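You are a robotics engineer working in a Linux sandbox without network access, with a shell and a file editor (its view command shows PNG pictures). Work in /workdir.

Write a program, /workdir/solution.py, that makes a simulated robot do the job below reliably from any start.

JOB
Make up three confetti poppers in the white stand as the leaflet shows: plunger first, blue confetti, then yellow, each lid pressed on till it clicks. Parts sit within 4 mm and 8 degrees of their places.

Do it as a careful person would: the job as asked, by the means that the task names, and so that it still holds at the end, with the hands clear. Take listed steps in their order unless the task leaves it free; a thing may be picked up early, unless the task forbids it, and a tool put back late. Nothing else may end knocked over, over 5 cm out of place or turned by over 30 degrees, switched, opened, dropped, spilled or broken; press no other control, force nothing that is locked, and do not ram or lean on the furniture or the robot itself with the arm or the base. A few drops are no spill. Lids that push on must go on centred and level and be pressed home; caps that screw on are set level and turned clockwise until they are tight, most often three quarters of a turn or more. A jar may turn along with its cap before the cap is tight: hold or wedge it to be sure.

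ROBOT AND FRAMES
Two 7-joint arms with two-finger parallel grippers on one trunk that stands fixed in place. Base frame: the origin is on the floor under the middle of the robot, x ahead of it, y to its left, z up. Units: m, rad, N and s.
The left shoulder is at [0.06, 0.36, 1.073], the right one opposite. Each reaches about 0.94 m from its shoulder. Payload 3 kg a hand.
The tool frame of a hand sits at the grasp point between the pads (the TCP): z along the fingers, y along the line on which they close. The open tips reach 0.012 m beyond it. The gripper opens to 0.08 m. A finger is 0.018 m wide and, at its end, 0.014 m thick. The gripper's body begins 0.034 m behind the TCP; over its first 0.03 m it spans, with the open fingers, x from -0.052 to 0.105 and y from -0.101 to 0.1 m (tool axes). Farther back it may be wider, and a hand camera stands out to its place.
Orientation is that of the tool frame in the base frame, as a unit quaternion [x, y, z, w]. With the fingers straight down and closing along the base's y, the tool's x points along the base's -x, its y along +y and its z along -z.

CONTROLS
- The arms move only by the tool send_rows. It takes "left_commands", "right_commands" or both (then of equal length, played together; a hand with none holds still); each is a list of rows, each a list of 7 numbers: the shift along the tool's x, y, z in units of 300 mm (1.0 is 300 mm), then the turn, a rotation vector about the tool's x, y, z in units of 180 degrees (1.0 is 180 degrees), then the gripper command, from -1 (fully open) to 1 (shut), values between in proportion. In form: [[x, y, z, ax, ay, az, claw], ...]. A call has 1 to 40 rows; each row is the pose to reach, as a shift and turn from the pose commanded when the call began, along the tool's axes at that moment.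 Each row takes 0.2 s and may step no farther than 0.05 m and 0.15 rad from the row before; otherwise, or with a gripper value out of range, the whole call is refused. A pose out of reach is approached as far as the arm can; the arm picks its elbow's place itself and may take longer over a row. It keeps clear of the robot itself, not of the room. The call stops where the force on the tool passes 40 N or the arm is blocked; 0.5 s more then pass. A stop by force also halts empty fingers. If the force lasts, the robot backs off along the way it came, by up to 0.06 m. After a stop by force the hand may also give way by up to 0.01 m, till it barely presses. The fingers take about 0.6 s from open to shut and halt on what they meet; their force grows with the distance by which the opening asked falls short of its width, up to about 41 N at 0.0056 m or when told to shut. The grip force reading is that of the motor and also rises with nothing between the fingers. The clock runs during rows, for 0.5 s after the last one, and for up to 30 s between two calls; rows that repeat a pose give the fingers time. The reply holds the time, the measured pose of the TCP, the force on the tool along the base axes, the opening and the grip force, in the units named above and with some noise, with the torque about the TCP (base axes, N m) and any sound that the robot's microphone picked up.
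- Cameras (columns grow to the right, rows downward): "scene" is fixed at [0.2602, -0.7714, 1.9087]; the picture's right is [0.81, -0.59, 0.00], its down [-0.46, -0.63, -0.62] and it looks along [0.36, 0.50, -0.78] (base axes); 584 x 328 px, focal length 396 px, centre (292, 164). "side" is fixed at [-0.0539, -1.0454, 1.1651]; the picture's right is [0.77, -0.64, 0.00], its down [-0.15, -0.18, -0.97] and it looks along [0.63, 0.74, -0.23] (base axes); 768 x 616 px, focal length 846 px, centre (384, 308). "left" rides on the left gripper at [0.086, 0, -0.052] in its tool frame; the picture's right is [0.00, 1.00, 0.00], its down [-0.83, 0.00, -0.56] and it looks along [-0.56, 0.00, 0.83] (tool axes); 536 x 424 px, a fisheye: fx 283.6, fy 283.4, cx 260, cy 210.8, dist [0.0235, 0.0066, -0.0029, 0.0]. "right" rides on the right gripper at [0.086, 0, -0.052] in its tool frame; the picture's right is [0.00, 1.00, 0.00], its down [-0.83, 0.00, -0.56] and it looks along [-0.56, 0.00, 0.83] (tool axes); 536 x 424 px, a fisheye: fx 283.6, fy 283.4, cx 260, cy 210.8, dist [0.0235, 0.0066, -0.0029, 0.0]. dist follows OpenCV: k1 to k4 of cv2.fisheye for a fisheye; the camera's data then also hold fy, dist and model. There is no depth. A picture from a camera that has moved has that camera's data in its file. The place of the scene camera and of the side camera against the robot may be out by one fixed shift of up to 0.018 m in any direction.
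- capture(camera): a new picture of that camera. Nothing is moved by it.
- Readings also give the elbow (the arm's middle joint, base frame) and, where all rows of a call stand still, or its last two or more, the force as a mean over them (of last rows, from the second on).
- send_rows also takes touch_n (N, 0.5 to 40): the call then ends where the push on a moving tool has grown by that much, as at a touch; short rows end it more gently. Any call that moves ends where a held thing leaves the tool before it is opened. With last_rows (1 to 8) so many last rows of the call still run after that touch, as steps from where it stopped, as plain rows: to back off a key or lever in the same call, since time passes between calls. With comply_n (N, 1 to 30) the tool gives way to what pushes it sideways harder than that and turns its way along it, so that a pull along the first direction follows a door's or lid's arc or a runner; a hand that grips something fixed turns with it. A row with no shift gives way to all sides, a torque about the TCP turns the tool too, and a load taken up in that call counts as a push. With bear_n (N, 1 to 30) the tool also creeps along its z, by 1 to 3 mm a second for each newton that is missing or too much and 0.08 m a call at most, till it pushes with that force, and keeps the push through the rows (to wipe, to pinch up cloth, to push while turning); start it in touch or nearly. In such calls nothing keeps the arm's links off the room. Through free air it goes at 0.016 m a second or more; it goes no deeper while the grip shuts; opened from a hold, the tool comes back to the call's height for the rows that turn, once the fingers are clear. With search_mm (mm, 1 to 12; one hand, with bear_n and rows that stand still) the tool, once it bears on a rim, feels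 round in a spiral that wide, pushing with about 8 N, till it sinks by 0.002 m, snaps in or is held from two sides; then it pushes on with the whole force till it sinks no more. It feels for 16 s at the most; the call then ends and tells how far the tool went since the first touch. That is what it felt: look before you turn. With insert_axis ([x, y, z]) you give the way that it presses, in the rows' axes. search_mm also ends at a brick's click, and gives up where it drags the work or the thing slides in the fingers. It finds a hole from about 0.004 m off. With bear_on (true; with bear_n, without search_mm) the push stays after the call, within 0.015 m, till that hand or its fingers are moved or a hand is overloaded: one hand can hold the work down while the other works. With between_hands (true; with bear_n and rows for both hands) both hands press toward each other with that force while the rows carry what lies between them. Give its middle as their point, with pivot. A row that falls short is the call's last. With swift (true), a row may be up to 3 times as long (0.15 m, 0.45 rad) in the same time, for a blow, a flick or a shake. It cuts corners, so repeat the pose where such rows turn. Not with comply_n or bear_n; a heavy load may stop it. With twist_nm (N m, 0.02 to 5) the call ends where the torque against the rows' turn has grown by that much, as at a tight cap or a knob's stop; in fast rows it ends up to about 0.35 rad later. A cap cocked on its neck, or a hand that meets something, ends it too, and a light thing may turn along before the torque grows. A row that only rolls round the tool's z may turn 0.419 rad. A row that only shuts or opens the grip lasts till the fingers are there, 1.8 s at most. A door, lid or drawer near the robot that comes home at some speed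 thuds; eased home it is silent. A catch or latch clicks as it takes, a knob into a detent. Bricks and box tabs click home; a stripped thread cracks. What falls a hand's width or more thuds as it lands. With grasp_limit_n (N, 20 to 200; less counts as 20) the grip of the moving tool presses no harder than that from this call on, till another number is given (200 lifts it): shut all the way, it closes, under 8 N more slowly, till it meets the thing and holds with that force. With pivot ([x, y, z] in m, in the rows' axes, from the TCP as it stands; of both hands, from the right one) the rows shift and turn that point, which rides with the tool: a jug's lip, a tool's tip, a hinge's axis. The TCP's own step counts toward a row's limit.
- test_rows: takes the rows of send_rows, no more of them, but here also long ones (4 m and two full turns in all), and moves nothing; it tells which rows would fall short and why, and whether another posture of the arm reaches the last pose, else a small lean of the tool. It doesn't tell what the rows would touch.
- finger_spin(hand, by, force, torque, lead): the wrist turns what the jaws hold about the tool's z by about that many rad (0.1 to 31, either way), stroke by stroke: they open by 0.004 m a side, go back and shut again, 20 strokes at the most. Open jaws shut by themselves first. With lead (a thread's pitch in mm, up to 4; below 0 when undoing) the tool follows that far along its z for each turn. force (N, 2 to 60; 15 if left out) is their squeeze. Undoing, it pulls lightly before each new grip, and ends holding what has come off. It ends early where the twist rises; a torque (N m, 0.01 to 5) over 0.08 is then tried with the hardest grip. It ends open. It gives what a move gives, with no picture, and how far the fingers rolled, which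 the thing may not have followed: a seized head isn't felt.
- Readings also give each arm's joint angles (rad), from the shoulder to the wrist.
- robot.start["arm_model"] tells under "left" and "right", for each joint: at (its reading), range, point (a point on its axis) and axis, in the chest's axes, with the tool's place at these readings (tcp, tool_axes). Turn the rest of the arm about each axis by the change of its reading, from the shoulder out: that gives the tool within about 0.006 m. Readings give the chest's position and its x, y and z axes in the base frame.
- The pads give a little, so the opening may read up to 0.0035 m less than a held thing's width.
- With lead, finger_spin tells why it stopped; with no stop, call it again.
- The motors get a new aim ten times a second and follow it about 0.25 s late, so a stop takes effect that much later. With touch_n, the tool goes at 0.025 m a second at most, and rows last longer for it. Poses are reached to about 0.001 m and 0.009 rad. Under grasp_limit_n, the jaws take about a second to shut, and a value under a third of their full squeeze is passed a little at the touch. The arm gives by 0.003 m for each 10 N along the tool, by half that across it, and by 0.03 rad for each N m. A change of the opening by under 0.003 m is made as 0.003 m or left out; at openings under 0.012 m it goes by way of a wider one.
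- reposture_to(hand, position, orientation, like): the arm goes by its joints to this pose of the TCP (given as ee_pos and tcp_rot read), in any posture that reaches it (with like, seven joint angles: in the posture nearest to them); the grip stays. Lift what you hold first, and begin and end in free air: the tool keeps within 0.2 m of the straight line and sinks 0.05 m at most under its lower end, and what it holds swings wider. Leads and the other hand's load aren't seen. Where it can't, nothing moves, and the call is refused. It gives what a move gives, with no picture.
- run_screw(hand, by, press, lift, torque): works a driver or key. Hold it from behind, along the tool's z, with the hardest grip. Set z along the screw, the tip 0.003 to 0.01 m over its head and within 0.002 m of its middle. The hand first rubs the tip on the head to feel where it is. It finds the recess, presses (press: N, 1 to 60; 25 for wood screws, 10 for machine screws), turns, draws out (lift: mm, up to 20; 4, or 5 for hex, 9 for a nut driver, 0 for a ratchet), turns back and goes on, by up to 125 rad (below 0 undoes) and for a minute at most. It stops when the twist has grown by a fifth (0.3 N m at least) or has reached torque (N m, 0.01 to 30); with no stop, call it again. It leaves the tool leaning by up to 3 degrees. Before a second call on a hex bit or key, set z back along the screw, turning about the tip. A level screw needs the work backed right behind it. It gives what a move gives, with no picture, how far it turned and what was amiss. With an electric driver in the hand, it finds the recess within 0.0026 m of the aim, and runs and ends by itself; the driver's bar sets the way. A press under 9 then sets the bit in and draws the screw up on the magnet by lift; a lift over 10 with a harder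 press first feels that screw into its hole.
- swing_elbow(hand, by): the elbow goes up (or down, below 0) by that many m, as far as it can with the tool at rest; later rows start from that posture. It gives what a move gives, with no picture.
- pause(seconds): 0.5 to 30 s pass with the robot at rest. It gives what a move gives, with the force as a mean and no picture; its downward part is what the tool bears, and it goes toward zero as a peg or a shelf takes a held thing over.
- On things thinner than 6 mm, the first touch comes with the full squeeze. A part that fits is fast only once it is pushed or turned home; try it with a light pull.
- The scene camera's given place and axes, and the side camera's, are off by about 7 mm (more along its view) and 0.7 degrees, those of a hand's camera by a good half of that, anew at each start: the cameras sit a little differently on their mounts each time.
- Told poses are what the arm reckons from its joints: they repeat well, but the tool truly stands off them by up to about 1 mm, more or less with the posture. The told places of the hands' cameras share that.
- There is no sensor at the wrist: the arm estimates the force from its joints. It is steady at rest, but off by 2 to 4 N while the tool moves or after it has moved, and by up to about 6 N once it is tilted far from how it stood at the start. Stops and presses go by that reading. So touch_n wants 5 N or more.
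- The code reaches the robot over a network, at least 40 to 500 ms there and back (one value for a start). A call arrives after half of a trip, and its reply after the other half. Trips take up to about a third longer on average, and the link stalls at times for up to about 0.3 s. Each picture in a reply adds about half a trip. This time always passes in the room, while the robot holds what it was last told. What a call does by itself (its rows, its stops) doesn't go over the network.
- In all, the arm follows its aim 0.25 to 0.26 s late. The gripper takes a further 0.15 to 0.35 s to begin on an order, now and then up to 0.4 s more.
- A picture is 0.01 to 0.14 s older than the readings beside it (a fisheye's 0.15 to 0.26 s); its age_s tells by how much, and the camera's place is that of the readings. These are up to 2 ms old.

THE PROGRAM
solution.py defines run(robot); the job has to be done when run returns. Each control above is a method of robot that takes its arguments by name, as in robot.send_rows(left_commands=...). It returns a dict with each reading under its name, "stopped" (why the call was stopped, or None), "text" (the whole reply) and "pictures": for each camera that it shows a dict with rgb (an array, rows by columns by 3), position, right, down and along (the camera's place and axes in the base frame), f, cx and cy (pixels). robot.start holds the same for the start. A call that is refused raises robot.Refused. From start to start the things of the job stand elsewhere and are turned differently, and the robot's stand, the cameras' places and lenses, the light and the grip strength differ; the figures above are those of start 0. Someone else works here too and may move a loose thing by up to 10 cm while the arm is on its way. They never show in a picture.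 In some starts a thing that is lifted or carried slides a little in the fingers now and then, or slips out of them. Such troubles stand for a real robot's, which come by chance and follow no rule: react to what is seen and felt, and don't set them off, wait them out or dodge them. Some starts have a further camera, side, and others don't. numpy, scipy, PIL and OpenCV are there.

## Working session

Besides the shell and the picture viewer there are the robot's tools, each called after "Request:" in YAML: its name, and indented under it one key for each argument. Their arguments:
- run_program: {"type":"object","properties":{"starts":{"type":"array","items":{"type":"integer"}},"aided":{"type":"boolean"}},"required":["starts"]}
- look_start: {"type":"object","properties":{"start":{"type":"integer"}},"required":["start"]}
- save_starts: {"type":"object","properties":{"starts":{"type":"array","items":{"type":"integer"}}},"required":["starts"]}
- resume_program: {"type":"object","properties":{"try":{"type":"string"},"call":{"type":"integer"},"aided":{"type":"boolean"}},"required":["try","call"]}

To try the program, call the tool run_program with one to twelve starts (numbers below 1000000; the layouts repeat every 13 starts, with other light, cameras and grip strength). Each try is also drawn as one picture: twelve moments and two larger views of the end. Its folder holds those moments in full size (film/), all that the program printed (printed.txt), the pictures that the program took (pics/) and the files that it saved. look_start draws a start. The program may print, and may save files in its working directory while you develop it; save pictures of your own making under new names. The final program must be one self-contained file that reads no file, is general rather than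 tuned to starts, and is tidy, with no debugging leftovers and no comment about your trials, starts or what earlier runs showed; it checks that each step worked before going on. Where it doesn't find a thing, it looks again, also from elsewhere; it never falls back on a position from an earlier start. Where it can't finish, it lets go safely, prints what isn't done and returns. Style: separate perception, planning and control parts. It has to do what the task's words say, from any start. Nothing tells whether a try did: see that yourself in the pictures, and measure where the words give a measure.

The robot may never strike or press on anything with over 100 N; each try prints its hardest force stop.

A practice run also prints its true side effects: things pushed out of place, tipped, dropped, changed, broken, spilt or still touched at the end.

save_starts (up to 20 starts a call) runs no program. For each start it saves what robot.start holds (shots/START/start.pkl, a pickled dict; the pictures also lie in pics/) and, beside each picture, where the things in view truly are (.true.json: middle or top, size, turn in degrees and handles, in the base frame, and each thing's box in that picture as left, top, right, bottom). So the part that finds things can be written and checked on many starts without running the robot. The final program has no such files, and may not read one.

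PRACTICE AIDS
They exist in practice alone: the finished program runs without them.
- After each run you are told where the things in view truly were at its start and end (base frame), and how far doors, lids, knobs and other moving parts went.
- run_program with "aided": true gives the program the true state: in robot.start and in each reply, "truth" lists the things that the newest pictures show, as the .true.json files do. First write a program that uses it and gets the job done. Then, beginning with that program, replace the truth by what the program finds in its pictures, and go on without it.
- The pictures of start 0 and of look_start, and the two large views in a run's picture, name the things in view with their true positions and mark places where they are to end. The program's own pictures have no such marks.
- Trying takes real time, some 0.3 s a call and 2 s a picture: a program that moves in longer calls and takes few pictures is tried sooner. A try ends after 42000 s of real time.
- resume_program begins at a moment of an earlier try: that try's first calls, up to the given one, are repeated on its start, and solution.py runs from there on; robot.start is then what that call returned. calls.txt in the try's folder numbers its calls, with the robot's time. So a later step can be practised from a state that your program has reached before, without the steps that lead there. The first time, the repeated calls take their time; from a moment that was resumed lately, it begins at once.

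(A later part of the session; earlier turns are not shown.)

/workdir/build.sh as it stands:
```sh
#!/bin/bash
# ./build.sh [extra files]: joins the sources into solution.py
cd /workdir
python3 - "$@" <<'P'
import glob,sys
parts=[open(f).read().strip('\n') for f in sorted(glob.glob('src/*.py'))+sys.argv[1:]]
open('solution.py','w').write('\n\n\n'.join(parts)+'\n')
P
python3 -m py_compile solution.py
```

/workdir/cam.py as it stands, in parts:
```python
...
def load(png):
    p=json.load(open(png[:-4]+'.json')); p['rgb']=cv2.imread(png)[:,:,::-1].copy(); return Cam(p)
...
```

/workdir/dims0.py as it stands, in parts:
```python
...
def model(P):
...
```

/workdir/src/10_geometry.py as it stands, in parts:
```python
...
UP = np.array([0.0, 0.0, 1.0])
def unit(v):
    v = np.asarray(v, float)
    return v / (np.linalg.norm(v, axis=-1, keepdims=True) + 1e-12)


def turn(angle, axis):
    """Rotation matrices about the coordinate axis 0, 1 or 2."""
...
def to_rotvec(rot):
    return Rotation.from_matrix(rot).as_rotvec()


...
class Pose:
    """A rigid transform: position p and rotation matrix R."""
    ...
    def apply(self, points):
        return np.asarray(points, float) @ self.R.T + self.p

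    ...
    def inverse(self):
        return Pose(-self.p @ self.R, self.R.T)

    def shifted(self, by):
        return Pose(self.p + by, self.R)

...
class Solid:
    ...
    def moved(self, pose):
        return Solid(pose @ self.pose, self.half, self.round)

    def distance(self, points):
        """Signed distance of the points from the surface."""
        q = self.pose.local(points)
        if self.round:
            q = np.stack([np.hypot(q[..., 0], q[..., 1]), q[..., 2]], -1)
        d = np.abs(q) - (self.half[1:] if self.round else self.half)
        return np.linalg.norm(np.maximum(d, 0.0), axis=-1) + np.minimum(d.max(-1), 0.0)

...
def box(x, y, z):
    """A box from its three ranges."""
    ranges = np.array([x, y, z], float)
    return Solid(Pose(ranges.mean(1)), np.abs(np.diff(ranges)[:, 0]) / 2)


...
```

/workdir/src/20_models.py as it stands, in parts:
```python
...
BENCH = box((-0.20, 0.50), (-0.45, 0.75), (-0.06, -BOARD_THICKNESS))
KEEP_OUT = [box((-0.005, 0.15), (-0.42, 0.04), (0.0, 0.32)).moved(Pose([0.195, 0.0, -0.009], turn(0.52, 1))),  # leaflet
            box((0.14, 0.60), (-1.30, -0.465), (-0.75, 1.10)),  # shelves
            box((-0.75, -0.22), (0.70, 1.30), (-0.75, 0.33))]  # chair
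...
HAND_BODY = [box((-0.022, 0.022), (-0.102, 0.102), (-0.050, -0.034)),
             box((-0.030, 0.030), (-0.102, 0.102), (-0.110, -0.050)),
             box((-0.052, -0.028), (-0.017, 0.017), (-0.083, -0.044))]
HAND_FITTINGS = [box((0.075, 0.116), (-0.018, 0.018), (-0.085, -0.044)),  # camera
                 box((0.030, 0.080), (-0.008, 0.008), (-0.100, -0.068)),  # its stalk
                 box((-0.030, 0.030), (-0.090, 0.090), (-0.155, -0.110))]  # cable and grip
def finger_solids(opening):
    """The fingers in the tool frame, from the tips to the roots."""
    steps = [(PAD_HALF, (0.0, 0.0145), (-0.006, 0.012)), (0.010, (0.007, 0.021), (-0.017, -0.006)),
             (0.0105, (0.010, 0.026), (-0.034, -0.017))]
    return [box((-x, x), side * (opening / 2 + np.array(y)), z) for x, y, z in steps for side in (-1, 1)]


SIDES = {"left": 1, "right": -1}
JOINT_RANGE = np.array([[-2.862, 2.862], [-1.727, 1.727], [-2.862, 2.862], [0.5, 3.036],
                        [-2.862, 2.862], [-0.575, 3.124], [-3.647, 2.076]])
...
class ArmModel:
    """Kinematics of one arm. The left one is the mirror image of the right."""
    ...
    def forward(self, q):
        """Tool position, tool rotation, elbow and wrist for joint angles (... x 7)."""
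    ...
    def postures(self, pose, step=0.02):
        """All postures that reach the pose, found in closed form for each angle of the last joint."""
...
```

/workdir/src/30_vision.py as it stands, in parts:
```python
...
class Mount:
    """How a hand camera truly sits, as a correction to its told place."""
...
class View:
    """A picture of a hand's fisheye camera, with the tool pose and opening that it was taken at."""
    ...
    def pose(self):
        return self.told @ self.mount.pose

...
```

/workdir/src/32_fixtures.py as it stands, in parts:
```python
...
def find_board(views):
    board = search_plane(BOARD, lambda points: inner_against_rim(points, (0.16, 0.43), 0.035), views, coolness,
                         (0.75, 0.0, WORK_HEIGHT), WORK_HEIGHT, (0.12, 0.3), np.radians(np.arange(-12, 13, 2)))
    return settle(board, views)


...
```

```bash
cd /workdir; cat > src/50_motion.py <<'E'
# ---------------------------------------------------------------- planning: clearance, postures and routes

FULL_OPENING = 0.08
CAMERA_IN_TOOL = np.array([0.086, 0.0, -0.052])
FAR = 0.05


def hand_axes(azimuth, pitch):
    """Tool axes with the fingers down and the camera toward the azimuth, then raised by the pitch."""
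    c, s = np.cos(pitch), np.sin(pitch)
    return turn(azimuth, 2) @ np.array([[c, 0.0, s], [0.0, -1.0, 0.0], [s, 0.0, -c]])


def skin(solids, spacing):
    """Points on the surfaces of the solids."""
    points = []
    for solid in solids:
        ticks = [np.linspace(-h, h, int(np.ceil(2 * h / spacing)) + 1) for h in solid.half]
        grid = np.stack(np.meshgrid(*ticks), -1).reshape(-1, 3)
        grid = grid[(np.abs(grid) >= solid.half - 1e-9).any(1)]
        if solid.round:
            grid[:, :2] = unit(grid[:, :2]) * np.abs(grid[:, :2]).max(1, keepdims=True)
        points.append(solid.pose.apply(grid))
    return np.concatenate(points)


HAND_SKIN = skin(HAND_BODY + HAND_FITTINGS, 0.017)


def hand_skin(opening, load=None):
    """Points on the hand in the tool frame, and on its load (a body posed in that frame)."""
    pieces = [HAND_SKIN, skin(finger_solids(opening), 0.007)]
    return np.concatenate(pieces + ([skin(load.solids(), 0.008)] if load else []))


def clearance(solids, points, radii=0.0):
    """For each set of points (... x N x 3), as spheres, the gap to the nearest solid, FAR at most."""
    gaps = np.full(points.shape[:-1], FAR)
    radii = np.broadcast_to(radii, gaps.shape)
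    x, y, z = np.moveaxis(points, -1, 0).copy()
    for solid in solids:
        centre, extent = solid.pose.p, np.abs(solid.pose.R) @ solid.half + FAR + radii.max()
        near = (np.abs(x - centre[0]) < extent[0]) & (np.abs(y - centre[1]) < extent[1]) & (z < centre[2] + extent[2])
        if near.any():
            gaps[near] = np.minimum(gaps[near], solid.distance(points[near]) - radii[near])
    return gaps.min(-1)


def hand_clearance(solids, poses, points):
    """The clearance of points of the tool frame at each tool pose."""
    gaps = [clearance(solids, np.array([pose.apply(points) for pose in poses[k:k + 100]]))
            for k in range(0, len(poses), 100)]
    return np.concatenate(gaps) if gaps else np.zeros(0)


def link_clearance(model, solids, q):
    """The clearance of the wrist, forearm and elbow in each posture."""
    position, rotation, elbow, wrist = model.forward(q)
    spheres = [(position - back * rotation[..., 2], 0.047) for back in (0.13, 0.16, 0.19, 0.23)]
    spheres += [(wrist + share * (elbow - wrist), 0.085) for share in (0.0, 0.25, 0.5, 0.75, 1.0)]
    return clearance(solids, np.stack([centre for centre, _ in spheres], -2), [r for _, r in spheres])


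def best_posture(model, pose, solids, near, travel_cost=0.04):
    """The easiest posture for a pose and its cost: elbow high, joints off their limits, close to `near`."""
    q = model.postures(pose)
    margin = np.minimum(q - JOINT_RANGE[:, 0], JOINT_RANGE[:, 1] - q)
    q, margin = q[margin.min(1) > 0.13], margin[margin.min(1) > 0.13]
    if not len(q):
        return None, np.inf
    margin[:, 3] *= 0.6
    gap = link_clearance(model, solids, q)
    cost = (3.0 * (1.40 - model.forward(q)[2][:, 2]) + 12.0 * (np.maximum(0.35 - margin, 0.0) ** 2).sum(1)
            + 0.08 * (q[:, 0] ** 2 + q[:, 2] ** 2) + travel_cost * np.abs(q - near).sum(1) + 10.0 * (FAR - gap))
    cost[gap < 0.008] = np.inf
    return (q[cost.argmin()], cost.min()) if np.isfinite(cost.min()) else (None, np.inf)


def nearest_posture(model, pose, near):
    """The posture that the arm slides into from `near`, or None if there is none close by."""
    q = model.postures(pose, step=0.01)
    q = q[np.minimum(q - JOINT_RANGE[:, 0], JOINT_RANGE[:, 1] - q).min(1) > 0.08]
    change = np.linalg.norm(q - near, axis=1)
    return q[change.argmin()] if len(q) and change.min() < 0.8 else None


def sweep_clearance(model, solids, points, start, end):
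    """The least clearance on the straight way between two postures, less the slack that mid-way needs."""
    share = np.linspace(0, 1, int(np.abs(end - start).max() / 0.06) + 6)
    q = start + share[:, None] * (end - start)
    gaps = np.minimum(hand_clearance(solids, [model.tool(a) for a in q], points), link_clearance(model, solids, q))
    needed = np.minimum(0.022, np.minimum(gaps[0] + 0.05 * share, gaps[-1] + 0.05 * (1 - share)) - 0.002)
    return (gaps - needed).min()


def plan_route(model, solids, points, start, end):
    """Postures to pass from start to end, as low as clears everything; None if there is no such way."""
    def raised(q, lift):
        tool = model.tool(q)
        inward = unit((model.shoulder - tool.p) * [1, 1, 0])
        return nearest_posture(model, tool.shifted(lift * (UP + 0.3 * inward)), q)

    routes = [[end]]
    for lift in (0.03, 0.06, 0.1, 0.15, 0.2):
        first, middle, last = raised(start, lift), raised((start + end) / 2, lift), raised(end, lift)
        routes += [[middle, end], [first, end], [last, end], [first, last, end], [first, middle, last, end]]
    for route in routes:
        if all(q is not None for q in route) and all(sweep_clearance(model, solids, points, a, b) >= 0
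                                                     for a, b in zip([start] + route, route)):
            return route
    return None


def viewpoint(eye, azimuth, pitch):
    """The tool pose that puts the camera at eye; the angles are in degrees."""
    axes = hand_axes(np.radians(azimuth), np.radians(pitch))
    return Pose(eye - axes @ CAMERA_IN_TOOL, axes)
E
cat > src/60_control.py <<'E'
# ---------------------------------------------------------------- control

class StepFailed(Exception):
    """A step did not work; the text says why."""


class Arm:
    """One arm: its latest readings and its elementary moves."""

    def __init__(self, robot, name):
        self.robot, self.name = robot, name
        self.model = ArmModel(name, robot.start)
        self.mount = Mount()
        self.claw = -1.0
        self.load = None
        self.read(robot.start)

    def read(self, reply):
        self.pose = Pose(reply[self.name + "_ee_pos"], Rotation.from_quat(reply[self.name + "_tcp_rot"]).as_matrix())
        self.joints = np.array(reply[self.name + "_joint angles"])
        self.force = np.array(reply[self.name + "_contact_force"])
        self.opening = reply[self.name + "_opening"]
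        return reply

    def rest(self, seconds=0.5):
        return self.read(self.robot.pause(seconds=seconds))

    def look(self):
        """A picture taken at rest."""
        self.rest()
        return View(self.robot.capture(camera=self.name)["pictures"][self.name], self.mount, self.pose, self.opening)

    def send(self, steps, **options):
        """Plays rows, each a shift (m) and a rotation vector (rad) in the tool's axes."""
        rows = [[*(step[:3] / 0.3).tolist(), *(step[3:] / np.pi).tolist(), self.claw] for step in steps]
        return self.read(self.robot.send_rows(**{self.name + "_commands": rows}, **options))

    def slide(self, target, speed=0.1, **options):
        """Goes straight to a pose close by."""
        change = self.pose.inverse() @ target
        step = np.append(change.p, to_rotvec(change.R))
        count = max(np.linalg.norm(step[:3]) / (0.2 * speed), np.linalg.norm(step[3:]) / 0.06)
        count = int(np.clip(np.ceil(count), 1, 40))
        return self.send([step * (k + 1) / count for k in range(count)], **options)

    def set_opening(self, width, **options):
        self.claw = float(np.clip(1 - 2 * width / FULL_OPENING, -1, 1))
        return self.send([np.zeros(6)], **options)

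    def swing(self, posture):
        """Goes straight in joint space, in stretches short enough to keep to the planned way."""
        start = self.joints
        count = int(np.ceil(np.abs(posture - start).max() / 1.3 + 1e-9))
        for k in range(1, count + 1):
            q = start + (posture - start) * k / count
            tool = self.model.tool(q)
            try:
                reply = self.read(self.robot.reposture_to(
                    hand=self.name, position=tool.p.tolist(), like=q.tolist(),
                    orientation=Rotation.from_matrix(tool.R).as_quat().tolist()))
            except self.robot.Refused as refusal:
                raise StepFailed(f"the {self.name} arm can't take a posture ({refusal})") from refusal
            if reply["stopped"]:
                raise StepFailed(f"the {self.name} arm was stopped on its way ({reply['stopped']})")

    def travel(self, posture, solids):
        """Goes to a posture by a route that clears the solids."""
        route = plan_route(self.model, solids, hand_skin(self.opening, self.load), self.joints, posture)
        if route is None:
            raise StepFailed(f"the {self.name} arm has no clear way")
        for q in route:
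            self.swing(q)

    def go(self, pose, solids):
        posture, _ = best_posture(self.model, pose, solids, self.joints, travel_cost=0.15)
        if posture is None:
            raise StepFailed(f"the {self.name} arm can't reach a pose")
        self.travel(posture, solids)
E
cat > ex/survey.py <<'E'
import pickle,time
SURVEY={'left':[((-0.07,0.16,0.28),-90,0),((-0.17,0.42,0.27),180,0),((-0.17,0.05,0.29),175,0),((-0.04,0.58,0.27),90,5),((0.07,0.46,0.28),5,25),((0.07,0.25,0.28),-10,25),((0.02,0.02,0.29),-25,30)],
 'right':[((-0.17,-0.28,0.28),180,0),((-0.06,-0.42,0.28),-90,5),((0.04,-0.33,0.28),5,25),((0.0,-0.10,0.29),25,30)]}
def rawview(v): return dict(rgb=v.rgb.astype(np.uint8),position=v.told.p,right=v.told.R[:,0],down=v.told.R[:,1],along=v.told.R[:,2],f=v.focal[0],fy=v.focal[1],cx=v.centre[0],cy=v.centre[1],dist=v.lens[:4][::-1],tool=(v.tool.p,v.tool.R),opening=v.opening)
def run(robot):
    arms={n:Arm(robot,n) for n in SIDES}
    vs={n:[View(robot.start['pictures'][n],a.mount,a.pose,a.opening)] for n,a in arms.items()}
    board=find_board(vs['left']+vs['right'])
    solids=[s.moved(board.pose) for s in KEEP_OUT+[BENCH,box((-0.2,0.2),(-0.45,0.6),(0,0.095))]]
    for n,a in arms.items():
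        for eye,az,pitch in SURVEY[n]:
            try:
                a.go(viewpoint(board.pose.apply(eye),az,pitch),solids);vs[n].append(a.look())
            except StepFailed as e: print(n,eye,e)
        if n=='left': a.go(Pose([0.42,0.45,1.08],hand_axes(np.pi,0)),solids)
    pickle.dump({n:[rawview(v) for v in vs[n]] for n in vs},open('survey.pkl','wb'))
E
./build.sh ex/survey.py
```

```text
(no output)
```

Request:
run_program:
  starts: [0,1,2,7]

```text
start 0: the program ran to its end; ended at 53 s after 42 calls; force stops 0; side effects: none; picture: runs/005_start0/film.png
truly, at the start (base frame, m): popper tube middle [0.832, 0.462, 0.763], turned -180.0 degrees; popper plunger middle [0.673, 0.422, 0.752], turned 111.0 degrees; blue confetti stack middle [0.85, -0.23, 0.762], turned -90.0 degrees; yellow confetti stack middle [0.85, -0.315, 0.762], turned -90.0 degrees; popper tube middle [0.765, 0.411, 0.781], turned 74.0 degrees; popper plunger middle [0.734, 0.323, 0.761], turned 162.0 degrees; blue confetti stack middle [0.725, -0.442, 0.762], turned -131.0 degrees; yellow confetti stack middle [0.765, -0.23, 0.762], turned -90.0 degrees; popper tube middle [0.905, 0.131, 0.79], turned -55.0 degrees; popper plunger middle [0.815, 0.175, 0.769], turned 83.0 degrees; blue confetti stack middle [0.81, -0.467, 0.76], turned 46.0 degrees; yellow confetti stack middle [0.885, -0.426, 0.762], turned 154.0 degrees; popper lid middle [0.675, -0.23, 0.755], turned -90.0 degrees; popper lid middle [0.675, -0.315, 0.755], turned -90.0 degrees; popper lid middle [0.593, -0.445, 0.753], turned -129.0 degrees; popper kit board middle [0.75, -0.03, 0.764], turned -90.0 degrees
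truly, at the end (base frame, m): popper tube middle [0.832, 0.462, 0.763], turned -180.0 degrees; popper plunger middle [0.673, 0.422, 0.752], turned 111.0 degrees; blue confetti stack middle [0.85, -0.23, 0.762], turned -90.0 degrees; yellow confetti stack middle [0.85, -0.315, 0.762], turned -90.0 degrees; popper tube middle [0.765, 0.411, 0.781], turned 74.0 degrees; popper plunger middle [0.734, 0.323, 0.761], turned 162.0 degrees; blue confetti stack middle [0.725, -0.442, 0.762], turned -131.0 degrees; yellow confetti stack middle [0.765, -0.23, 0.762], turned -90.0 degrees; popper tube middle [0.905, 0.131, 0.79], turned -55.0 degrees; popper plunger middle [0.815, 0.175, 0.769], turned 83.0 degrees; blue confetti stack middle [0.81, -0.467, 0.76], turned 46.0 degrees; yellow confetti stack middle [0.885, -0.426, 0.762], turned 154.0 degrees; popper lid middle [0.675, -0.23, 0.755], turned -90.0 degrees; popper lid middle [0.675, -0.315, 0.755], turned -90.0 degrees; popper lid middle [0.593, -0.445, 0.753], turned -129.0 degrees; popper stand middle [0.8, -0.03, 0.79], turned -90.0 degrees

start 1: the program ran to its end; ended at 51 s after 42 calls; force stops 0; side effects: none; picture: runs/005_start1/film.png
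truly, at the start (base frame, m): popper tube middle [0.759, 0.28, 0.79], turned -174.0 degrees; popper plunger middle [0.772, 0.471, 0.752], turned 121.0 degrees; blue confetti stack middle [0.85, -0.18, 0.762], turned -90.0 degrees; yellow confetti stack middle [0.85, -0.265, 0.762], turned -90.0 degrees; popper tube middle [0.626, 0.321, 0.79], turned -163.0 degrees; popper plunger middle [0.669, 0.425, 0.761], turned -79.0 degrees; blue confetti stack middle [0.777, -0.377, 0.762], turned -39.0 degrees; yellow confetti stack middle [0.765, -0.18, 0.762], turned -90.0 degrees; popper tube middle [0.638, 0.066, 0.79], turned -58.0 degrees; popper plunger middle [0.585, 0.217, 0.756], turned 145.0 degrees; blue confetti stack middle [0.765, -0.265, 0.762], turned -90.0 degrees; yellow confetti stack middle [0.85, -0.35, 0.762], turned -90.0 degrees; popper lid middle [0.675, -0.18, 0.755], turned -90.0 degrees; popper lid middle [0.675, -0.265, 0.755], turned -90.0 degrees; popper lid middle [0.593, -0.399, 0.752], turned 51.0 degrees; popper kit board middle [0.75, 0.02, 0.764], turned -90.0 degrees
truly, at the end (base frame, m): popper tube middle [0.759, 0.28, 0.79], turned -174.0 degrees; popper plunger middle [0.772, 0.471, 0.752], turned 121.0 degrees; blue confetti stack middle [0.85, -0.18, 0.762], turned -90.0 degrees; yellow confetti stack middle [0.85, -0.265, 0.762], turned -90.0 degrees; popper tube middle [0.626, 0.321, 0.79], turned -163.0 degrees; popper plunger middle [0.669, 0.425, 0.761], turned -79.0 degrees; blue confetti stack middle [0.777, -0.377, 0.762], turned -39.0 degrees; yellow confetti stack middle [0.765, -0.18, 0.762], turned -90.0 degrees; popper tube middle [0.638, 0.066, 0.79], turned -58.0 degrees; popper plunger middle [0.585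, 0.217, 0.756], turned 145.0 degrees; blue confetti stack middle [0.765, -0.265, 0.762], turned -90.0 degrees; yellow confetti stack middle [0.85, -0.35, 0.762], turned -90.0 degrees; popper lid middle [0.675, -0.18, 0.755], turned -90.0 degrees; popper lid middle [0.675, -0.265, 0.755], turned -90.0 degrees; popper lid middle [0.593, -0.399, 0.752], turned 51.0 degrees; popper stand middle [0.8, 0.02, 0.79], turned -90.0 degrees

start 2: the program ran to its end; ended at 57 s after 42 calls; force stops 0; side effects: none; picture: runs/005_start2/film.png
truly, at the start (base frame, m): popper tube middle [0.788, 0.393, 0.79], turned 51.0 degrees; popper plunger middle [0.818, 0.531, 0.752], turned 155.0 degrees; blue confetti stack middle [0.812, -0.409, 0.762], turned 31.0 degrees; yellow confetti stack middle [0.85, -0.265, 0.762], turned -90.0 degrees; popper tube middle [0.628, 0.466, 0.781], turned 44.0 degrees; popper plunger middle [0.628, 0.319, 0.761], turned -158.0 degrees; blue confetti stack middle [0.726, -0.417, 0.76], turned -134.0 degrees; yellow confetti stack middle [0.765, -0.18, 0.762], turned -90.0 degrees; popper tube middle [0.624, 0.224, 0.79], turned 122.0 degrees; popper plunger middle [0.781, 0.239, 0.769], turned -76.0 degrees; blue confetti stack middle [0.765, -0.265, 0.762], turned -90.0 degrees; yellow confetti stack middle [0.886, -0.417, 0.76], turned -104.0 degrees; popper lid middle [0.675, -0.18, 0.755], turned -90.0 degrees; popper lid middle [0.675, -0.265, 0.755], turned -90.0 degrees; popper lid middle [0.642, -0.391, 0.755], turned 15.0 degrees; popper kit board middle [0.75, 0.02, 0.764], turned -90.0 degrees
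truly, at the end (base frame, m): popper tube middle [0.788, 0.393, 0.79], turned 51.0 degrees; popper plunger middle [0.818, 0.531, 0.752], turned 155.0 degrees; blue confetti stack middle [0.812, -0.409, 0.762], turned 31.0 degrees; yellow confetti stack middle [0.85, -0.265, 0.762], turned -90.0 degrees; popper tube middle [0.628, 0.466, 0.781], turned 44.0 degrees; popper plunger middle [0.628, 0.319, 0.761], turned -158.0 degrees; blue confetti stack middle [0.726, -0.417, 0.76], turned -134.0 degrees; yellow confetti stack middle [0.765, -0.18, 0.762], turned -90.0 degrees; popper tube middle [0.624, 0.224, 0.79], turned 122.0 degrees; popper plunger middle [0.781, 0.239, 0.769], turned -76.0 degrees; blue confetti stack middle [0.765, -0.265, 0.762], turned -90.0 degrees; yellow confetti stack middle [0.886, -0.417, 0.76], turned -104.0 degrees; popper lid middle [0.675, -0.18, 0.755], turned -90.0 degrees; popper lid middle [0.675, -0.265, 0.755], turned -90.0 degrees; popper lid middle [0.642, -0.391, 0.755], turned 15.0 degrees; popper stand middle [0.8, 0.02, 0.79], turned -90.0 degrees

start 7: the program ran to its end; ended at 52 s after 42 calls; force stops 0; side effects: none; picture: runs/005_start7/film.png
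truly, at the start (base frame, m): popper tube middle [0.849, 0.508, 0.781], turned -77.0 degrees; popper plunger middle [0.809, 0.393, 0.768], turned -23.0 degrees; blue confetti stack middle [0.85, -0.13, 0.762], turned -90.0 degrees; yellow confetti stack middle [0.908, -0.357, 0.762], turned -171.0 degrees; popper tube middle [0.783, 0.469, 0.79], turned -2.0 degrees; popper plunger middle [0.663, 0.345, 0.779], turned 66.0 degrees; blue confetti stack middle [0.765, -0.3, 0.762], turned -90.0 degrees; yellow confetti stack middle [0.798, -0.357, 0.762], turned -27.0 degrees; popper tube middle [0.764, 0.254, 0.79], turned -175.0 degrees; popper plunger middle [0.663, 0.283, 0.779], turned 84.0 degrees; blue confetti stack middle [0.765, -0.215, 0.762], turned -90.0 degrees; yellow confetti stack middle [0.85, -0.3, 0.762], turned -90.0 degrees; popper lid middle [0.675, -0.13, 0.755], turned -90.0 degrees; popper lid middle [0.675, -0.215, 0.755], turned -90.0 degrees; popper lid middle [0.662, -0.332, 0.755], turned -26.0 degrees
truly, at the end (base frame, m): popper tube middle [0.849, 0.508, 0.781], turned -77.0 degrees; popper plunger middle [0.809, 0.393, 0.768], turned -23.0 degrees; blue confetti stack middle [0.85, -0.13, 0.762], turned -90.0 degrees; yellow confetti stack middle [0.908, -0.357, 0.762], turned -171.0 degrees; popper tube middle [0.783, 0.469, 0.79], turned -2.0 degrees; popper plunger middle [0.663, 0.345, 0.779], turned 66.0 degrees; blue confetti stack middle [0.765, -0.3, 0.762], turned -90.0 degrees; yellow confetti stack middle [0.798, -0.357, 0.762], turned -27.0 degrees; popper tube middle [0.764, 0.254, 0.79], turned -175.0 degrees; popper plunger middle [0.663, 0.283, 0.779], turned 84.0 degrees; blue confetti stack middle [0.765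, -0.215, 0.762], turned -90.0 degrees; yellow confetti stack middle [0.85, -0.3, 0.762], turned -90.0 degrees; popper lid middle [0.675, -0.13, 0.755], turned -90.0 degrees; popper lid middle [0.675, -0.215, 0.755], turned -90.0 degrees; popper lid middle [0.662, -0.332, 0.755], turned -26.0 degrees; popper stand middle [0.8, 0.07, 0.79], turned -90.0 degrees
```

Request:
run_program:
  starts: [3,4,5,6,8,9,10,11,12]

```text
start 3: the program ran to its end; ended at 57 s after 42 calls; force stops 0; side effects: none; picture: runs/006_start3/film.png
truly, at the start (base frame, m): popper tube middle [0.844, 0.531, 0.763], turned -8.0 degrees; popper plunger middle [0.674, 0.423, 0.761], turned -53.0 degrees; blue confetti stack middle [0.85, -0.18, 0.762], turned -90.0 degrees; yellow confetti stack middle [0.85, -0.265, 0.762], turned -90.0 degrees; popper tube middle [0.643, 0.321, 0.79], turned 137.0 degrees; popper plunger middle [0.732, 0.311, 0.761], turned 24.0 degrees; blue confetti stack middle [0.75, -0.406, 0.762], turned -57.0 degrees; yellow confetti stack middle [0.765, -0.18, 0.762], turned -90.0 degrees; popper tube middle [0.693, -0.06, 0.79], turned -153.0 degrees; popper plunger middle [0.648, 0.225, 0.761], turned 10.0 degrees; blue confetti stack middle [0.765, -0.265, 0.762], turned -90.0 degrees; yellow confetti stack middle [0.85, -0.35, 0.762], turned -90.0 degrees; popper lid middle [0.675, -0.18, 0.755], turned -90.0 degrees; popper lid middle [0.675, -0.265, 0.755], turned -90.0 degrees; popper lid middle [0.643, -0.385, 0.755], turned -119.0 degrees; popper kit board middle [0.75, 0.02, 0.764], turned -90.0 degrees
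truly, at the end (base frame, m): popper tube middle [0.844, 0.531, 0.763], turned -8.0 degrees; popper plunger middle [0.674, 0.423, 0.761], turned -53.0 degrees; blue confetti stack middle [0.85, -0.18, 0.762], turned -90.0 degrees; yellow confetti stack middle [0.85, -0.265, 0.762], turned -90.0 degrees; popper tube middle [0.643, 0.321, 0.79], turned 137.0 degrees; popper plunger middle [0.732, 0.311, 0.761], turned 24.0 degrees; blue confetti stack middle [0.75, -0.406, 0.762], turned -57.0 degrees; yellow confetti stack middle [0.765, -0.18, 0.762], turned -90.0 degrees; popper tube middle [0.693, -0.06, 0.79], turned -153.0 degrees; popper plunger middle [0.648, 0.225, 0.761], turned 10.0 degrees; blue confetti stack middle [0.765, -0.265, 0.762], turned -90.0 degrees; yellow confetti stack middle [0.85, -0.35, 0.762], turned -90.0 degrees; popper lid middle [0.675, -0.18, 0.755], turned -90.0 degrees; popper lid middle [0.675, -0.265, 0.755], turned -90.0 degrees; popper lid middle [0.643, -0.385, 0.755], turned -119.0 degrees; popper stand middle [0.8, 0.02, 0.79], turned -90.0 degrees

start 4: the program ran to its end; ended at 60 s after 42 calls; force stops 0; side effects: none; picture: runs/006_start4/film.png
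truly, at the start (base frame, m): popper tube middle [0.756, 0.287, 0.772], turned -82.0 degrees; popper plunger middle [0.698, 0.422, 0.761], turned -101.0 degrees; blue confetti stack middle [0.85, -0.18, 0.762], turned -90.0 degrees; yellow confetti stack middle [0.85, -0.265, 0.762], turned -90.0 degrees; popper tube middle [0.77, 0.419, 0.79], turned 97.0 degrees; popper plunger middle [0.622, 0.366, 0.761], turned 130.0 degrees; blue confetti stack middle [0.74, -0.376, 0.762], turned -7.0 degrees; yellow confetti stack middle [0.765, -0.18, 0.762], turned -90.0 degrees; popper tube middle [0.619, 0.076, 0.79], turned 34.0 degrees; popper plunger middle [0.606, 0.281, 0.756], turned -100.0 degrees; blue confetti stack middle [0.765, -0.265, 0.762], turned -90.0 degrees; yellow confetti stack middle [0.877, -0.385, 0.762], turned 9.0 degrees; popper lid middle [0.675, -0.18, 0.755], turned -90.0 degrees; popper lid middle [0.811, -0.377, 0.755], turned 5.0 degrees; popper lid middle [0.675, -0.35, 0.755], turned -90.0 degrees; popper kit board middle [0.75, 0.02, 0.764], turned -90.0 degrees
truly, at the end (base frame, m): popper tube middle [0.756, 0.287, 0.772], turned -82.0 degrees; popper plunger middle [0.698, 0.422, 0.761], turned -101.0 degrees; blue confetti stack middle [0.85, -0.18, 0.762], turned -90.0 degrees; yellow confetti stack middle [0.85, -0.265, 0.762], turned -90.0 degrees; popper tube middle [0.77, 0.419, 0.79], turned 97.0 degrees; popper plunger middle [0.622, 0.366, 0.761], turned 130.0 degrees; blue confetti stack middle [0.74, -0.376, 0.762], turned -7.0 degrees; yellow confetti stack middle [0.765, -0.18, 0.762], turned -90.0 degrees; popper tube middle [0.619, 0.076, 0.79], turned 34.0 degrees; popper plunger middle [0.606, 0.281,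 0.756], turned -100.0 degrees; blue confetti stack middle [0.765, -0.265, 0.762], turned -90.0 degrees; yellow confetti stack middle [0.877, -0.385, 0.762], turned 9.0 degrees; popper lid middle [0.675, -0.18, 0.755], turned -90.0 degrees; popper lid middle [0.811, -0.377, 0.755], turned 5.0 degrees; popper lid middle [0.675, -0.35, 0.755], turned -90.0 degrees; popper stand middle [0.8, 0.02, 0.79], turned -90.0 degrees

start 5: the program ran to its end; ended at 55 s after 42 calls; force stops 0; side effects: none; picture: runs/006_start5/film.png
truly, at the start (base frame, m): popper tube middle [0.765, 0.546, 0.763], turned 172.0 degrees; popper plunger middle [0.627, 0.405, 0.761], turned 111.0 degrees; blue confetti stack middle [0.85, -0.18, 0.762], turned -90.0 degrees; yellow confetti stack middle [0.85, -0.265, 0.762], turned -90.0 degrees; popper tube middle [0.845, 0.305, 0.793], turned -90.0 degrees; popper plunger middle [0.72, 0.371, 0.761], turned 169.0 degrees; blue confetti stack middle [0.785, -0.4, 0.762], turned 106.0 degrees; yellow confetti stack middle [0.765, -0.18, 0.762], turned -90.0 degrees; popper tube middle [0.641, 0.147, 0.79], turned 160.0 degrees; popper plunger middle [0.767, 0.265, 0.761], turned -37.0 degrees; blue confetti stack middle [0.765, -0.265, 0.762], turned -90.0 degrees; yellow confetti stack middle [0.606, -0.382, 0.762], turned -91.0 degrees; popper lid middle [0.675, -0.18, 0.755], turned -90.0 degrees; popper lid middle [0.675, -0.265, 0.755], turned -90.0 degrees; popper lid middle [0.675, -0.35, 0.755], turned -90.0 degrees; popper kit board middle [0.75, 0.02, 0.764], turned -90.0 degrees
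truly, at the end (base frame, m): popper tube middle [0.765, 0.546, 0.763], turned 172.0 degrees; popper plunger middle [0.627, 0.405, 0.761], turned 111.0 degrees; blue confetti stack middle [0.85, -0.18, 0.762], turned -90.0 degrees; yellow confetti stack middle [0.85, -0.265, 0.762], turned -90.0 degrees; popper tube middle [0.845, 0.305, 0.793], turned -90.0 degrees; popper plunger middle [0.72, 0.371, 0.761], turned 169.0 degrees; blue confetti stack middle [0.785, -0.4, 0.762], turned 106.0 degrees; yellow confetti stack middle [0.765, -0.18, 0.762], turned -90.0 degrees; popper tube middle [0.641, 0.147, 0.79], turned 160.0 degrees; popper plunger middle [0.767, 0.265, 0.761], turned -37.0 degrees; blue confetti stack middle [0.765, -0.265, 0.762], turned -90.0 degrees; yellow confetti stack middle [0.606, -0.382, 0.762], turned -91.0 degrees; popper lid middle [0.675, -0.18, 0.755], turned -90.0 degrees; popper lid middle [0.675, -0.265, 0.755], turned -90.0 degrees; popper lid middle [0.675, -0.35, 0.755], turned -90.0 degrees; popper stand middle [0.8, 0.02, 0.79], turned -90.0 degrees

start 6: the program ran to its end; ended at 63 s after 42 calls; force stops 0; side effects: none; picture: runs/006_start6/film.png
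truly, at the start (base frame, m): popper tube middle [0.794, 0.46, 0.79], turned 46.0 degrees; popper plunger middle [0.673, 0.552, 0.752], turned 59.0 degrees; blue confetti stack middle [0.605, -0.335, 0.762], turned 134.0 degrees; yellow confetti stack middle [0.908, -0.359, 0.762], turned 135.0 degrees; popper tube middle [0.626, 0.435, 0.79], turned 128.0 degrees; popper plunger middle [0.72, 0.335, 0.761], turned 16.0 degrees; blue confetti stack middle [0.737, -0.357, 0.762], turned -167.0 degrees; yellow confetti stack middle [0.765, -0.13, 0.762], turned -90.0 degrees; popper tube middle [0.702, 0.188, 0.79], turned 144.0 degrees; popper plunger middle [0.602, 0.277, 0.757], turned 127.0 degrees; blue confetti stack middle [0.765, -0.215, 0.762], turned -90.0 degrees; yellow confetti stack middle [0.821, -0.32, 0.762], turned 6.0 degrees; popper lid middle [0.675, -0.13, 0.755], turned -90.0 degrees; popper lid middle [0.675, -0.215, 0.755], turned -90.0 degrees; popper lid middle [0.675, -0.3, 0.755], turned -90.0 degrees; popper kit board middle [0.75, 0.07, 0.764], turned -90.0 degrees
truly, at the end (base frame, m): popper tube middle [0.794, 0.46, 0.79], turned 46.0 degrees; popper plunger middle [0.673, 0.552, 0.752], turned 59.0 degrees; blue confetti stack middle [0.605, -0.335, 0.762], turned 134.0 degrees; yellow confetti stack middle [0.908, -0.359, 0.762], turned 135.0 degrees; popper tube middle [0.626, 0.435, 0.79], turned 128.0 degrees; popper plunger middle [0.72, 0.335, 0.761], turned 16.0 degrees; blue confetti stack middle [0.737, -0.357, 0.762], turned -167.0 degrees; yellow confetti stack middle [0.765, -0.13, 0.762], turned -90.0 degrees; popper tube middle [0.702, 0.188, 0.79], turned 144.0 degrees; popper plunger middle [0.602, 0.277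, 0.757], turned 127.0 degrees; blue confetti stack middle [0.765, -0.215, 0.762], turned -90.0 degrees; yellow confetti stack middle [0.821, -0.32, 0.762], turned 6.0 degrees; popper lid middle [0.675, -0.13, 0.755], turned -90.0 degrees; popper lid middle [0.675, -0.215, 0.755], turned -90.0 degrees; popper lid middle [0.675, -0.3, 0.755], turned -90.0 degrees; popper stand middle [0.8, 0.07, 0.79], turned -90.0 degrees

start 8: the program ran to its end; ended at 55 s after 42 calls; force stops 0; side effects: none; picture: runs/006_start8/film.png
truly, at the start (base frame, m): popper tube middle [0.76, 0.489, 0.79], turned -62.0 degrees; popper plunger middle [0.608, 0.602, 0.752], turned 166.0 degrees; blue confetti stack middle [0.85, -0.08, 0.762], turned -90.0 degrees; yellow confetti stack middle [0.85, -0.165, 0.762], turned -90.0 degrees; popper tube middle [0.866, 0.622, 0.763], turned 0.0 degrees; popper plunger middle [0.656, 0.444, 0.761], turned -175.0 degrees; blue confetti stack middle [0.765, -0.25, 0.762], turned -90.0 degrees; yellow confetti stack middle [0.765, -0.08, 0.762], turned -90.0 degrees; popper tube middle [0.625, 0.096, 0.79], turned 66.0 degrees; popper plunger middle [0.802, 0.342, 0.761], turned -16.0 degrees; blue confetti stack middle [0.765, -0.165, 0.762], turned -90.0 degrees; yellow confetti stack middle [0.837, -0.309, 0.762], turned 117.0 degrees; popper lid middle [0.675, -0.08, 0.755], turned -90.0 degrees; popper lid middle [0.675, -0.165, 0.755], turned -90.0 degrees; popper lid middle [0.696, -0.292, 0.755], turned -13.0 degrees; popper kit board middle [0.75, 0.12, 0.764], turned -90.0 degrees
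truly, at the end (base frame, m): popper tube middle [0.76, 0.489, 0.79], turned -62.0 degrees; popper plunger middle [0.608, 0.602, 0.752], turned 166.0 degrees; blue confetti stack middle [0.85, -0.08, 0.762], turned -90.0 degrees; yellow confetti stack middle [0.85, -0.165, 0.762], turned -90.0 degrees; popper tube middle [0.866, 0.622, 0.763], turned 0.0 degrees; popper plunger middle [0.656, 0.444, 0.761], turned -175.0 degrees; blue confetti stack middle [0.765, -0.25, 0.762], turned -90.0 degrees; yellow confetti stack middle [0.765, -0.08, 0.762], turned -90.0 degrees; popper tube middle [0.625, 0.096, 0.79], turned 66.0 degrees; popper plunger middle [0.802, 0.342, 0.761], turned -16.0 degrees; blue confetti stack middle [0.765, -0.165, 0.762], turned -90.0 degrees; yellow confetti stack middle [0.837, -0.309, 0.762], turned 117.0 degrees; popper lid middle [0.675, -0.08, 0.755], turned -90.0 degrees; popper lid middle [0.675, -0.165, 0.755], turned -90.0 degrees; popper lid middle [0.696, -0.292, 0.755], turned -13.0 degrees; popper stand middle [0.8, 0.12, 0.79], turned -90.0 degrees

start 9: the program ran to its end; ended at 58 s after 42 calls; force stops 0; side effects: none; picture: runs/006_start9/film.png
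truly, at the start (base frame, m): popper tube middle [0.756, 0.398, 0.772], turned 92.0 degrees; popper plunger middle [0.768, 0.614, 0.752], turned -33.0 degrees; blue confetti stack middle [0.85, -0.08, 0.762], turned -90.0 degrees; yellow confetti stack middle [0.85, -0.165, 0.762], turned -90.0 degrees; popper tube middle [0.622, 0.548, 0.79], turned 152.0 degrees; popper plunger middle [0.728, 0.491, 0.761], turned 150.0 degrees; blue confetti stack middle [0.765, -0.25, 0.762], turned -90.0 degrees; yellow confetti stack middle [0.765, -0.08, 0.762], turned -90.0 degrees; popper tube middle [0.622, 0.258, 0.79], turned 16.0 degrees; popper plunger middle [0.624, 0.35, 0.761], turned 106.0 degrees; blue confetti stack middle [0.765, -0.165, 0.762], turned -90.0 degrees; yellow confetti stack middle [0.85, -0.25, 0.762], turned -90.0 degrees; popper lid middle [0.675, -0.08, 0.755], turned -90.0 degrees; popper lid middle [0.675, -0.165, 0.755], turned -90.0 degrees; popper lid middle [0.669, -0.293, 0.755], turned -120.0 degrees; popper kit board middle [0.75, 0.12, 0.764], turned -90.0 degrees
truly, at the end (base frame, m): popper tube middle [0.756, 0.398, 0.772], turned 92.0 degrees; popper plunger middle [0.768, 0.614, 0.752], turned -33.0 degrees; blue confetti stack middle [0.85, -0.08, 0.762], turned -90.0 degrees; yellow confetti stack middle [0.85, -0.165, 0.762], turned -90.0 degrees; popper tube middle [0.622, 0.548, 0.79], turned 152.0 degrees; popper plunger middle [0.728, 0.491, 0.761], turned 150.0 degrees; blue confetti stack middle [0.765, -0.25, 0.762], turned -90.0 degrees; yellow confetti stack middle [0.765, -0.08, 0.762], turned -90.0 degrees; popper tube middle [0.622, 0.258, 0.79], turned 16.0 degrees; popper plunger middle [0.624, 0.35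, 0.761], turned 106.0 degrees; blue confetti stack middle [0.765, -0.165, 0.762], turned -90.0 degrees; yellow confetti stack middle [0.85, -0.25, 0.762], turned -90.0 degrees; popper lid middle [0.675, -0.08, 0.755], turned -90.0 degrees; popper lid middle [0.675, -0.165, 0.755], turned -90.0 degrees; popper lid middle [0.669, -0.293, 0.755], turned -120.0 degrees; popper stand middle [0.8, 0.12, 0.79], turned -90.0 degrees

start 10: the program ran to its end; ended at 59 s after 42 calls; force stops 0; side effects: none; picture: runs/006_start10/film.png
truly, at the start (base frame, m): popper tube middle [0.756, 0.39, 0.772], turned 81.0 degrees; popper plunger middle [0.626, 0.377, 0.761], turned 170.0 degrees; blue confetti stack middle [0.85, -0.18, 0.762], turned -90.0 degrees; yellow confetti stack middle [0.85, -0.265, 0.762], turned -90.0 degrees; popper tube middle [0.765, 0.469, 0.781], turned -3.0 degrees; popper plunger middle [0.739, 0.278, 0.761], turned 169.0 degrees; blue confetti stack middle [0.598, -0.401, 0.762], turned 14.0 degrees; yellow confetti stack middle [0.765, -0.18, 0.762], turned -90.0 degrees; popper tube middle [0.631, -0.018, 0.79], turned -141.0 degrees; popper plunger middle [0.611, 0.24, 0.759], turned 126.0 degrees; blue confetti stack middle [0.765, -0.265, 0.762], turned -90.0 degrees; yellow confetti stack middle [0.84, -0.371, 0.762], turned 174.0 degrees; popper lid middle [0.675, -0.18, 0.755], turned -90.0 degrees; popper lid middle [0.675, -0.265, 0.755], turned -90.0 degrees; popper lid middle [0.694, -0.39, 0.755], turned 64.0 degrees; popper kit board middle [0.75, 0.02, 0.764], turned -90.0 degrees
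truly, at the end (base frame, m): popper tube middle [0.756, 0.39, 0.772], turned 81.0 degrees; popper plunger middle [0.626, 0.377, 0.761], turned 170.0 degrees; blue confetti stack middle [0.85, -0.18, 0.762], turned -90.0 degrees; yellow confetti stack middle [0.85, -0.265, 0.762], turned -90.0 degrees; popper tube middle [0.765, 0.469, 0.781], turned -3.0 degrees; popper plunger middle [0.739, 0.278, 0.761], turned 169.0 degrees; blue confetti stack middle [0.598, -0.401, 0.762], turned 14.0 degrees; yellow confetti stack middle [0.765, -0.18, 0.762], turned -90.0 degrees; popper tube middle [0.631, -0.018, 0.79], turned -141.0 degrees; popper plunger middle [0.611, 0.24, 0.759], turned 126.0 degrees; blue confetti stack middle [0.765, -0.265, 0.762], turned -90.0 degrees; yellow confetti stack middle [0.84, -0.371, 0.762], turned 174.0 degrees; popper lid middle [0.675, -0.18, 0.755], turned -90.0 degrees; popper lid middle [0.675, -0.265, 0.755], turned -90.0 degrees; popper lid middle [0.694, -0.39, 0.755], turned 64.0 degrees; popper stand middle [0.8, 0.02, 0.79], turned -90.0 degrees

start 11: the program ran to its end; ended at 64 s after 42 calls; force stops 0; side effects: none; picture: runs/006_start11/film.png
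truly, at the start (base frame, m): popper tube middle [0.631, 0.47, 0.781], turned -4.0 degrees; popper plunger middle [0.832, 0.474, 0.756], turned -42.0 degrees; blue confetti stack middle [0.85, -0.18, 0.762], turned -90.0 degrees; yellow confetti stack middle [0.85, -0.265, 0.762], turned -90.0 degrees; popper tube middle [0.726, 0.462, 0.781], turned 16.0 degrees; popper plunger middle [0.734, 0.252, 0.761], turned -11.0 degrees; blue confetti stack middle [0.778, -0.393, 0.762], turned -165.0 degrees; yellow confetti stack middle [0.765, -0.18, 0.762], turned -90.0 degrees; popper tube middle [0.613, 0.154, 0.79], turned -144.0 degrees; popper plunger middle [0.594, 0.24, 0.756], turned -67.0 degrees; blue confetti stack middle [0.765, -0.265, 0.762], turned -90.0 degrees; yellow confetti stack middle [0.858, -0.393, 0.762], turned -116.0 degrees; popper lid middle [0.675, -0.18, 0.755], turned -90.0 degrees; popper lid middle [0.675, -0.265, 0.755], turned -90.0 degrees; popper lid middle [0.675, -0.35, 0.755], turned -90.0 degrees; popper kit board middle [0.75, 0.02, 0.764], turned -90.0 degrees
truly, at the end (base frame, m): popper tube middle [0.631, 0.47, 0.781], turned -4.0 degrees; popper plunger middle [0.832, 0.474, 0.756], turned -42.0 degrees; blue confetti stack middle [0.85, -0.18, 0.762], turned -90.0 degrees; yellow confetti stack middle [0.85, -0.265, 0.762], turned -90.0 degrees; popper tube middle [0.726, 0.462, 0.781], turned 16.0 degrees; popper plunger middle [0.734, 0.252, 0.761], turned -11.0 degrees; blue confetti stack middle [0.778, -0.393, 0.762], turned -165.0 degrees; yellow confetti stack middle [0.765, -0.18, 0.762], turned -90.0 degrees; popper tube middle [0.613, 0.154, 0.79], turned -144.0 degrees; popper plunger middle [0.594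, 0.24, 0.756], turned -67.0 degrees; blue confetti stack middle [0.765, -0.265, 0.762], turned -90.0 degrees; yellow confetti stack middle [0.858, -0.393, 0.762], turned -116.0 degrees; popper lid middle [0.675, -0.18, 0.755], turned -90.0 degrees; popper lid middle [0.675, -0.265, 0.755], turned -90.0 degrees; popper lid middle [0.675, -0.35, 0.755], turned -90.0 degrees; popper stand middle [0.8, 0.02, 0.79], turned -90.0 degrees

start 12: the program ran to its end; ended at 51 s after 42 calls; force stops 0; side effects: none; picture: runs/006_start12/film.png
truly, at the start (base frame, m): popper tube middle [0.756, 0.331, 0.772], turned 97.0 degrees; popper plunger middle [0.629, 0.38, 0.761], turned 113.0 degrees; blue confetti stack middle [0.85, -0.23, 0.762], turned -90.0 degrees; yellow confetti stack middle [0.85, -0.315, 0.762], turned -90.0 degrees; popper tube middle [0.845, 0.255, 0.793], turned -90.0 degrees; popper plunger middle [0.748, 0.232, 0.761], turned -155.0 degrees; blue confetti stack middle [0.765, -0.4, 0.762], turned -90.0 degrees; yellow confetti stack middle [0.765, -0.23, 0.762], turned -90.0 degrees; popper tube middle [0.653, -0.034, 0.79], turned -11.0 degrees; popper plunger middle [0.632, 0.172, 0.761], turned 157.0 degrees; blue confetti stack middle [0.765, -0.315, 0.762], turned -90.0 degrees; yellow confetti stack middle [0.822, -0.452, 0.762], turned -13.0 degrees; popper lid middle [0.675, -0.23, 0.755], turned -90.0 degrees; popper lid middle [0.675, -0.315, 0.755], turned -90.0 degrees; popper lid middle [0.675, -0.4, 0.755], turned -90.0 degrees; popper kit board middle [0.75, -0.03, 0.764], turned -90.0 degrees
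truly, at the end (base frame, m): popper tube middle [0.756, 0.331, 0.772], turned 97.0 degrees; popper plunger middle [0.629, 0.38, 0.761], turned 113.0 degrees; blue confetti stack middle [0.85, -0.23, 0.762], turned -90.0 degrees; yellow confetti stack middle [0.85, -0.315, 0.762], turned -90.0 degrees; popper tube middle [0.845, 0.255, 0.793], turned -90.0 degrees; popper plunger middle [0.748, 0.232, 0.761], turned -155.0 degrees; blue confetti stack middle [0.765, -0.4, 0.762], turned -90.0 degrees; yellow confetti stack middle [0.765, -0.23, 0.762], turned -90.0 degrees; popper tube middle [0.653, -0.034, 0.79], turned -11.0 degrees; popper plunger middle [0.632, 0.172, 0.761], turned 157.0 degrees; blue confetti stack middle [0.765, -0.315, 0.762], turned -90.0 degrees; yellow confetti stack middle [0.822, -0.452, 0.762], turned -13.0 degrees; popper lid middle [0.675, -0.23, 0.755], turned -90.0 degrees; popper lid middle [0.675, -0.315, 0.755], turned -90.0 degrees; popper lid middle [0.675, -0.4, 0.755], turned -90.0 degrees; popper stand middle [0.8, -0.03, 0.79], turned -90.0 degrees
```

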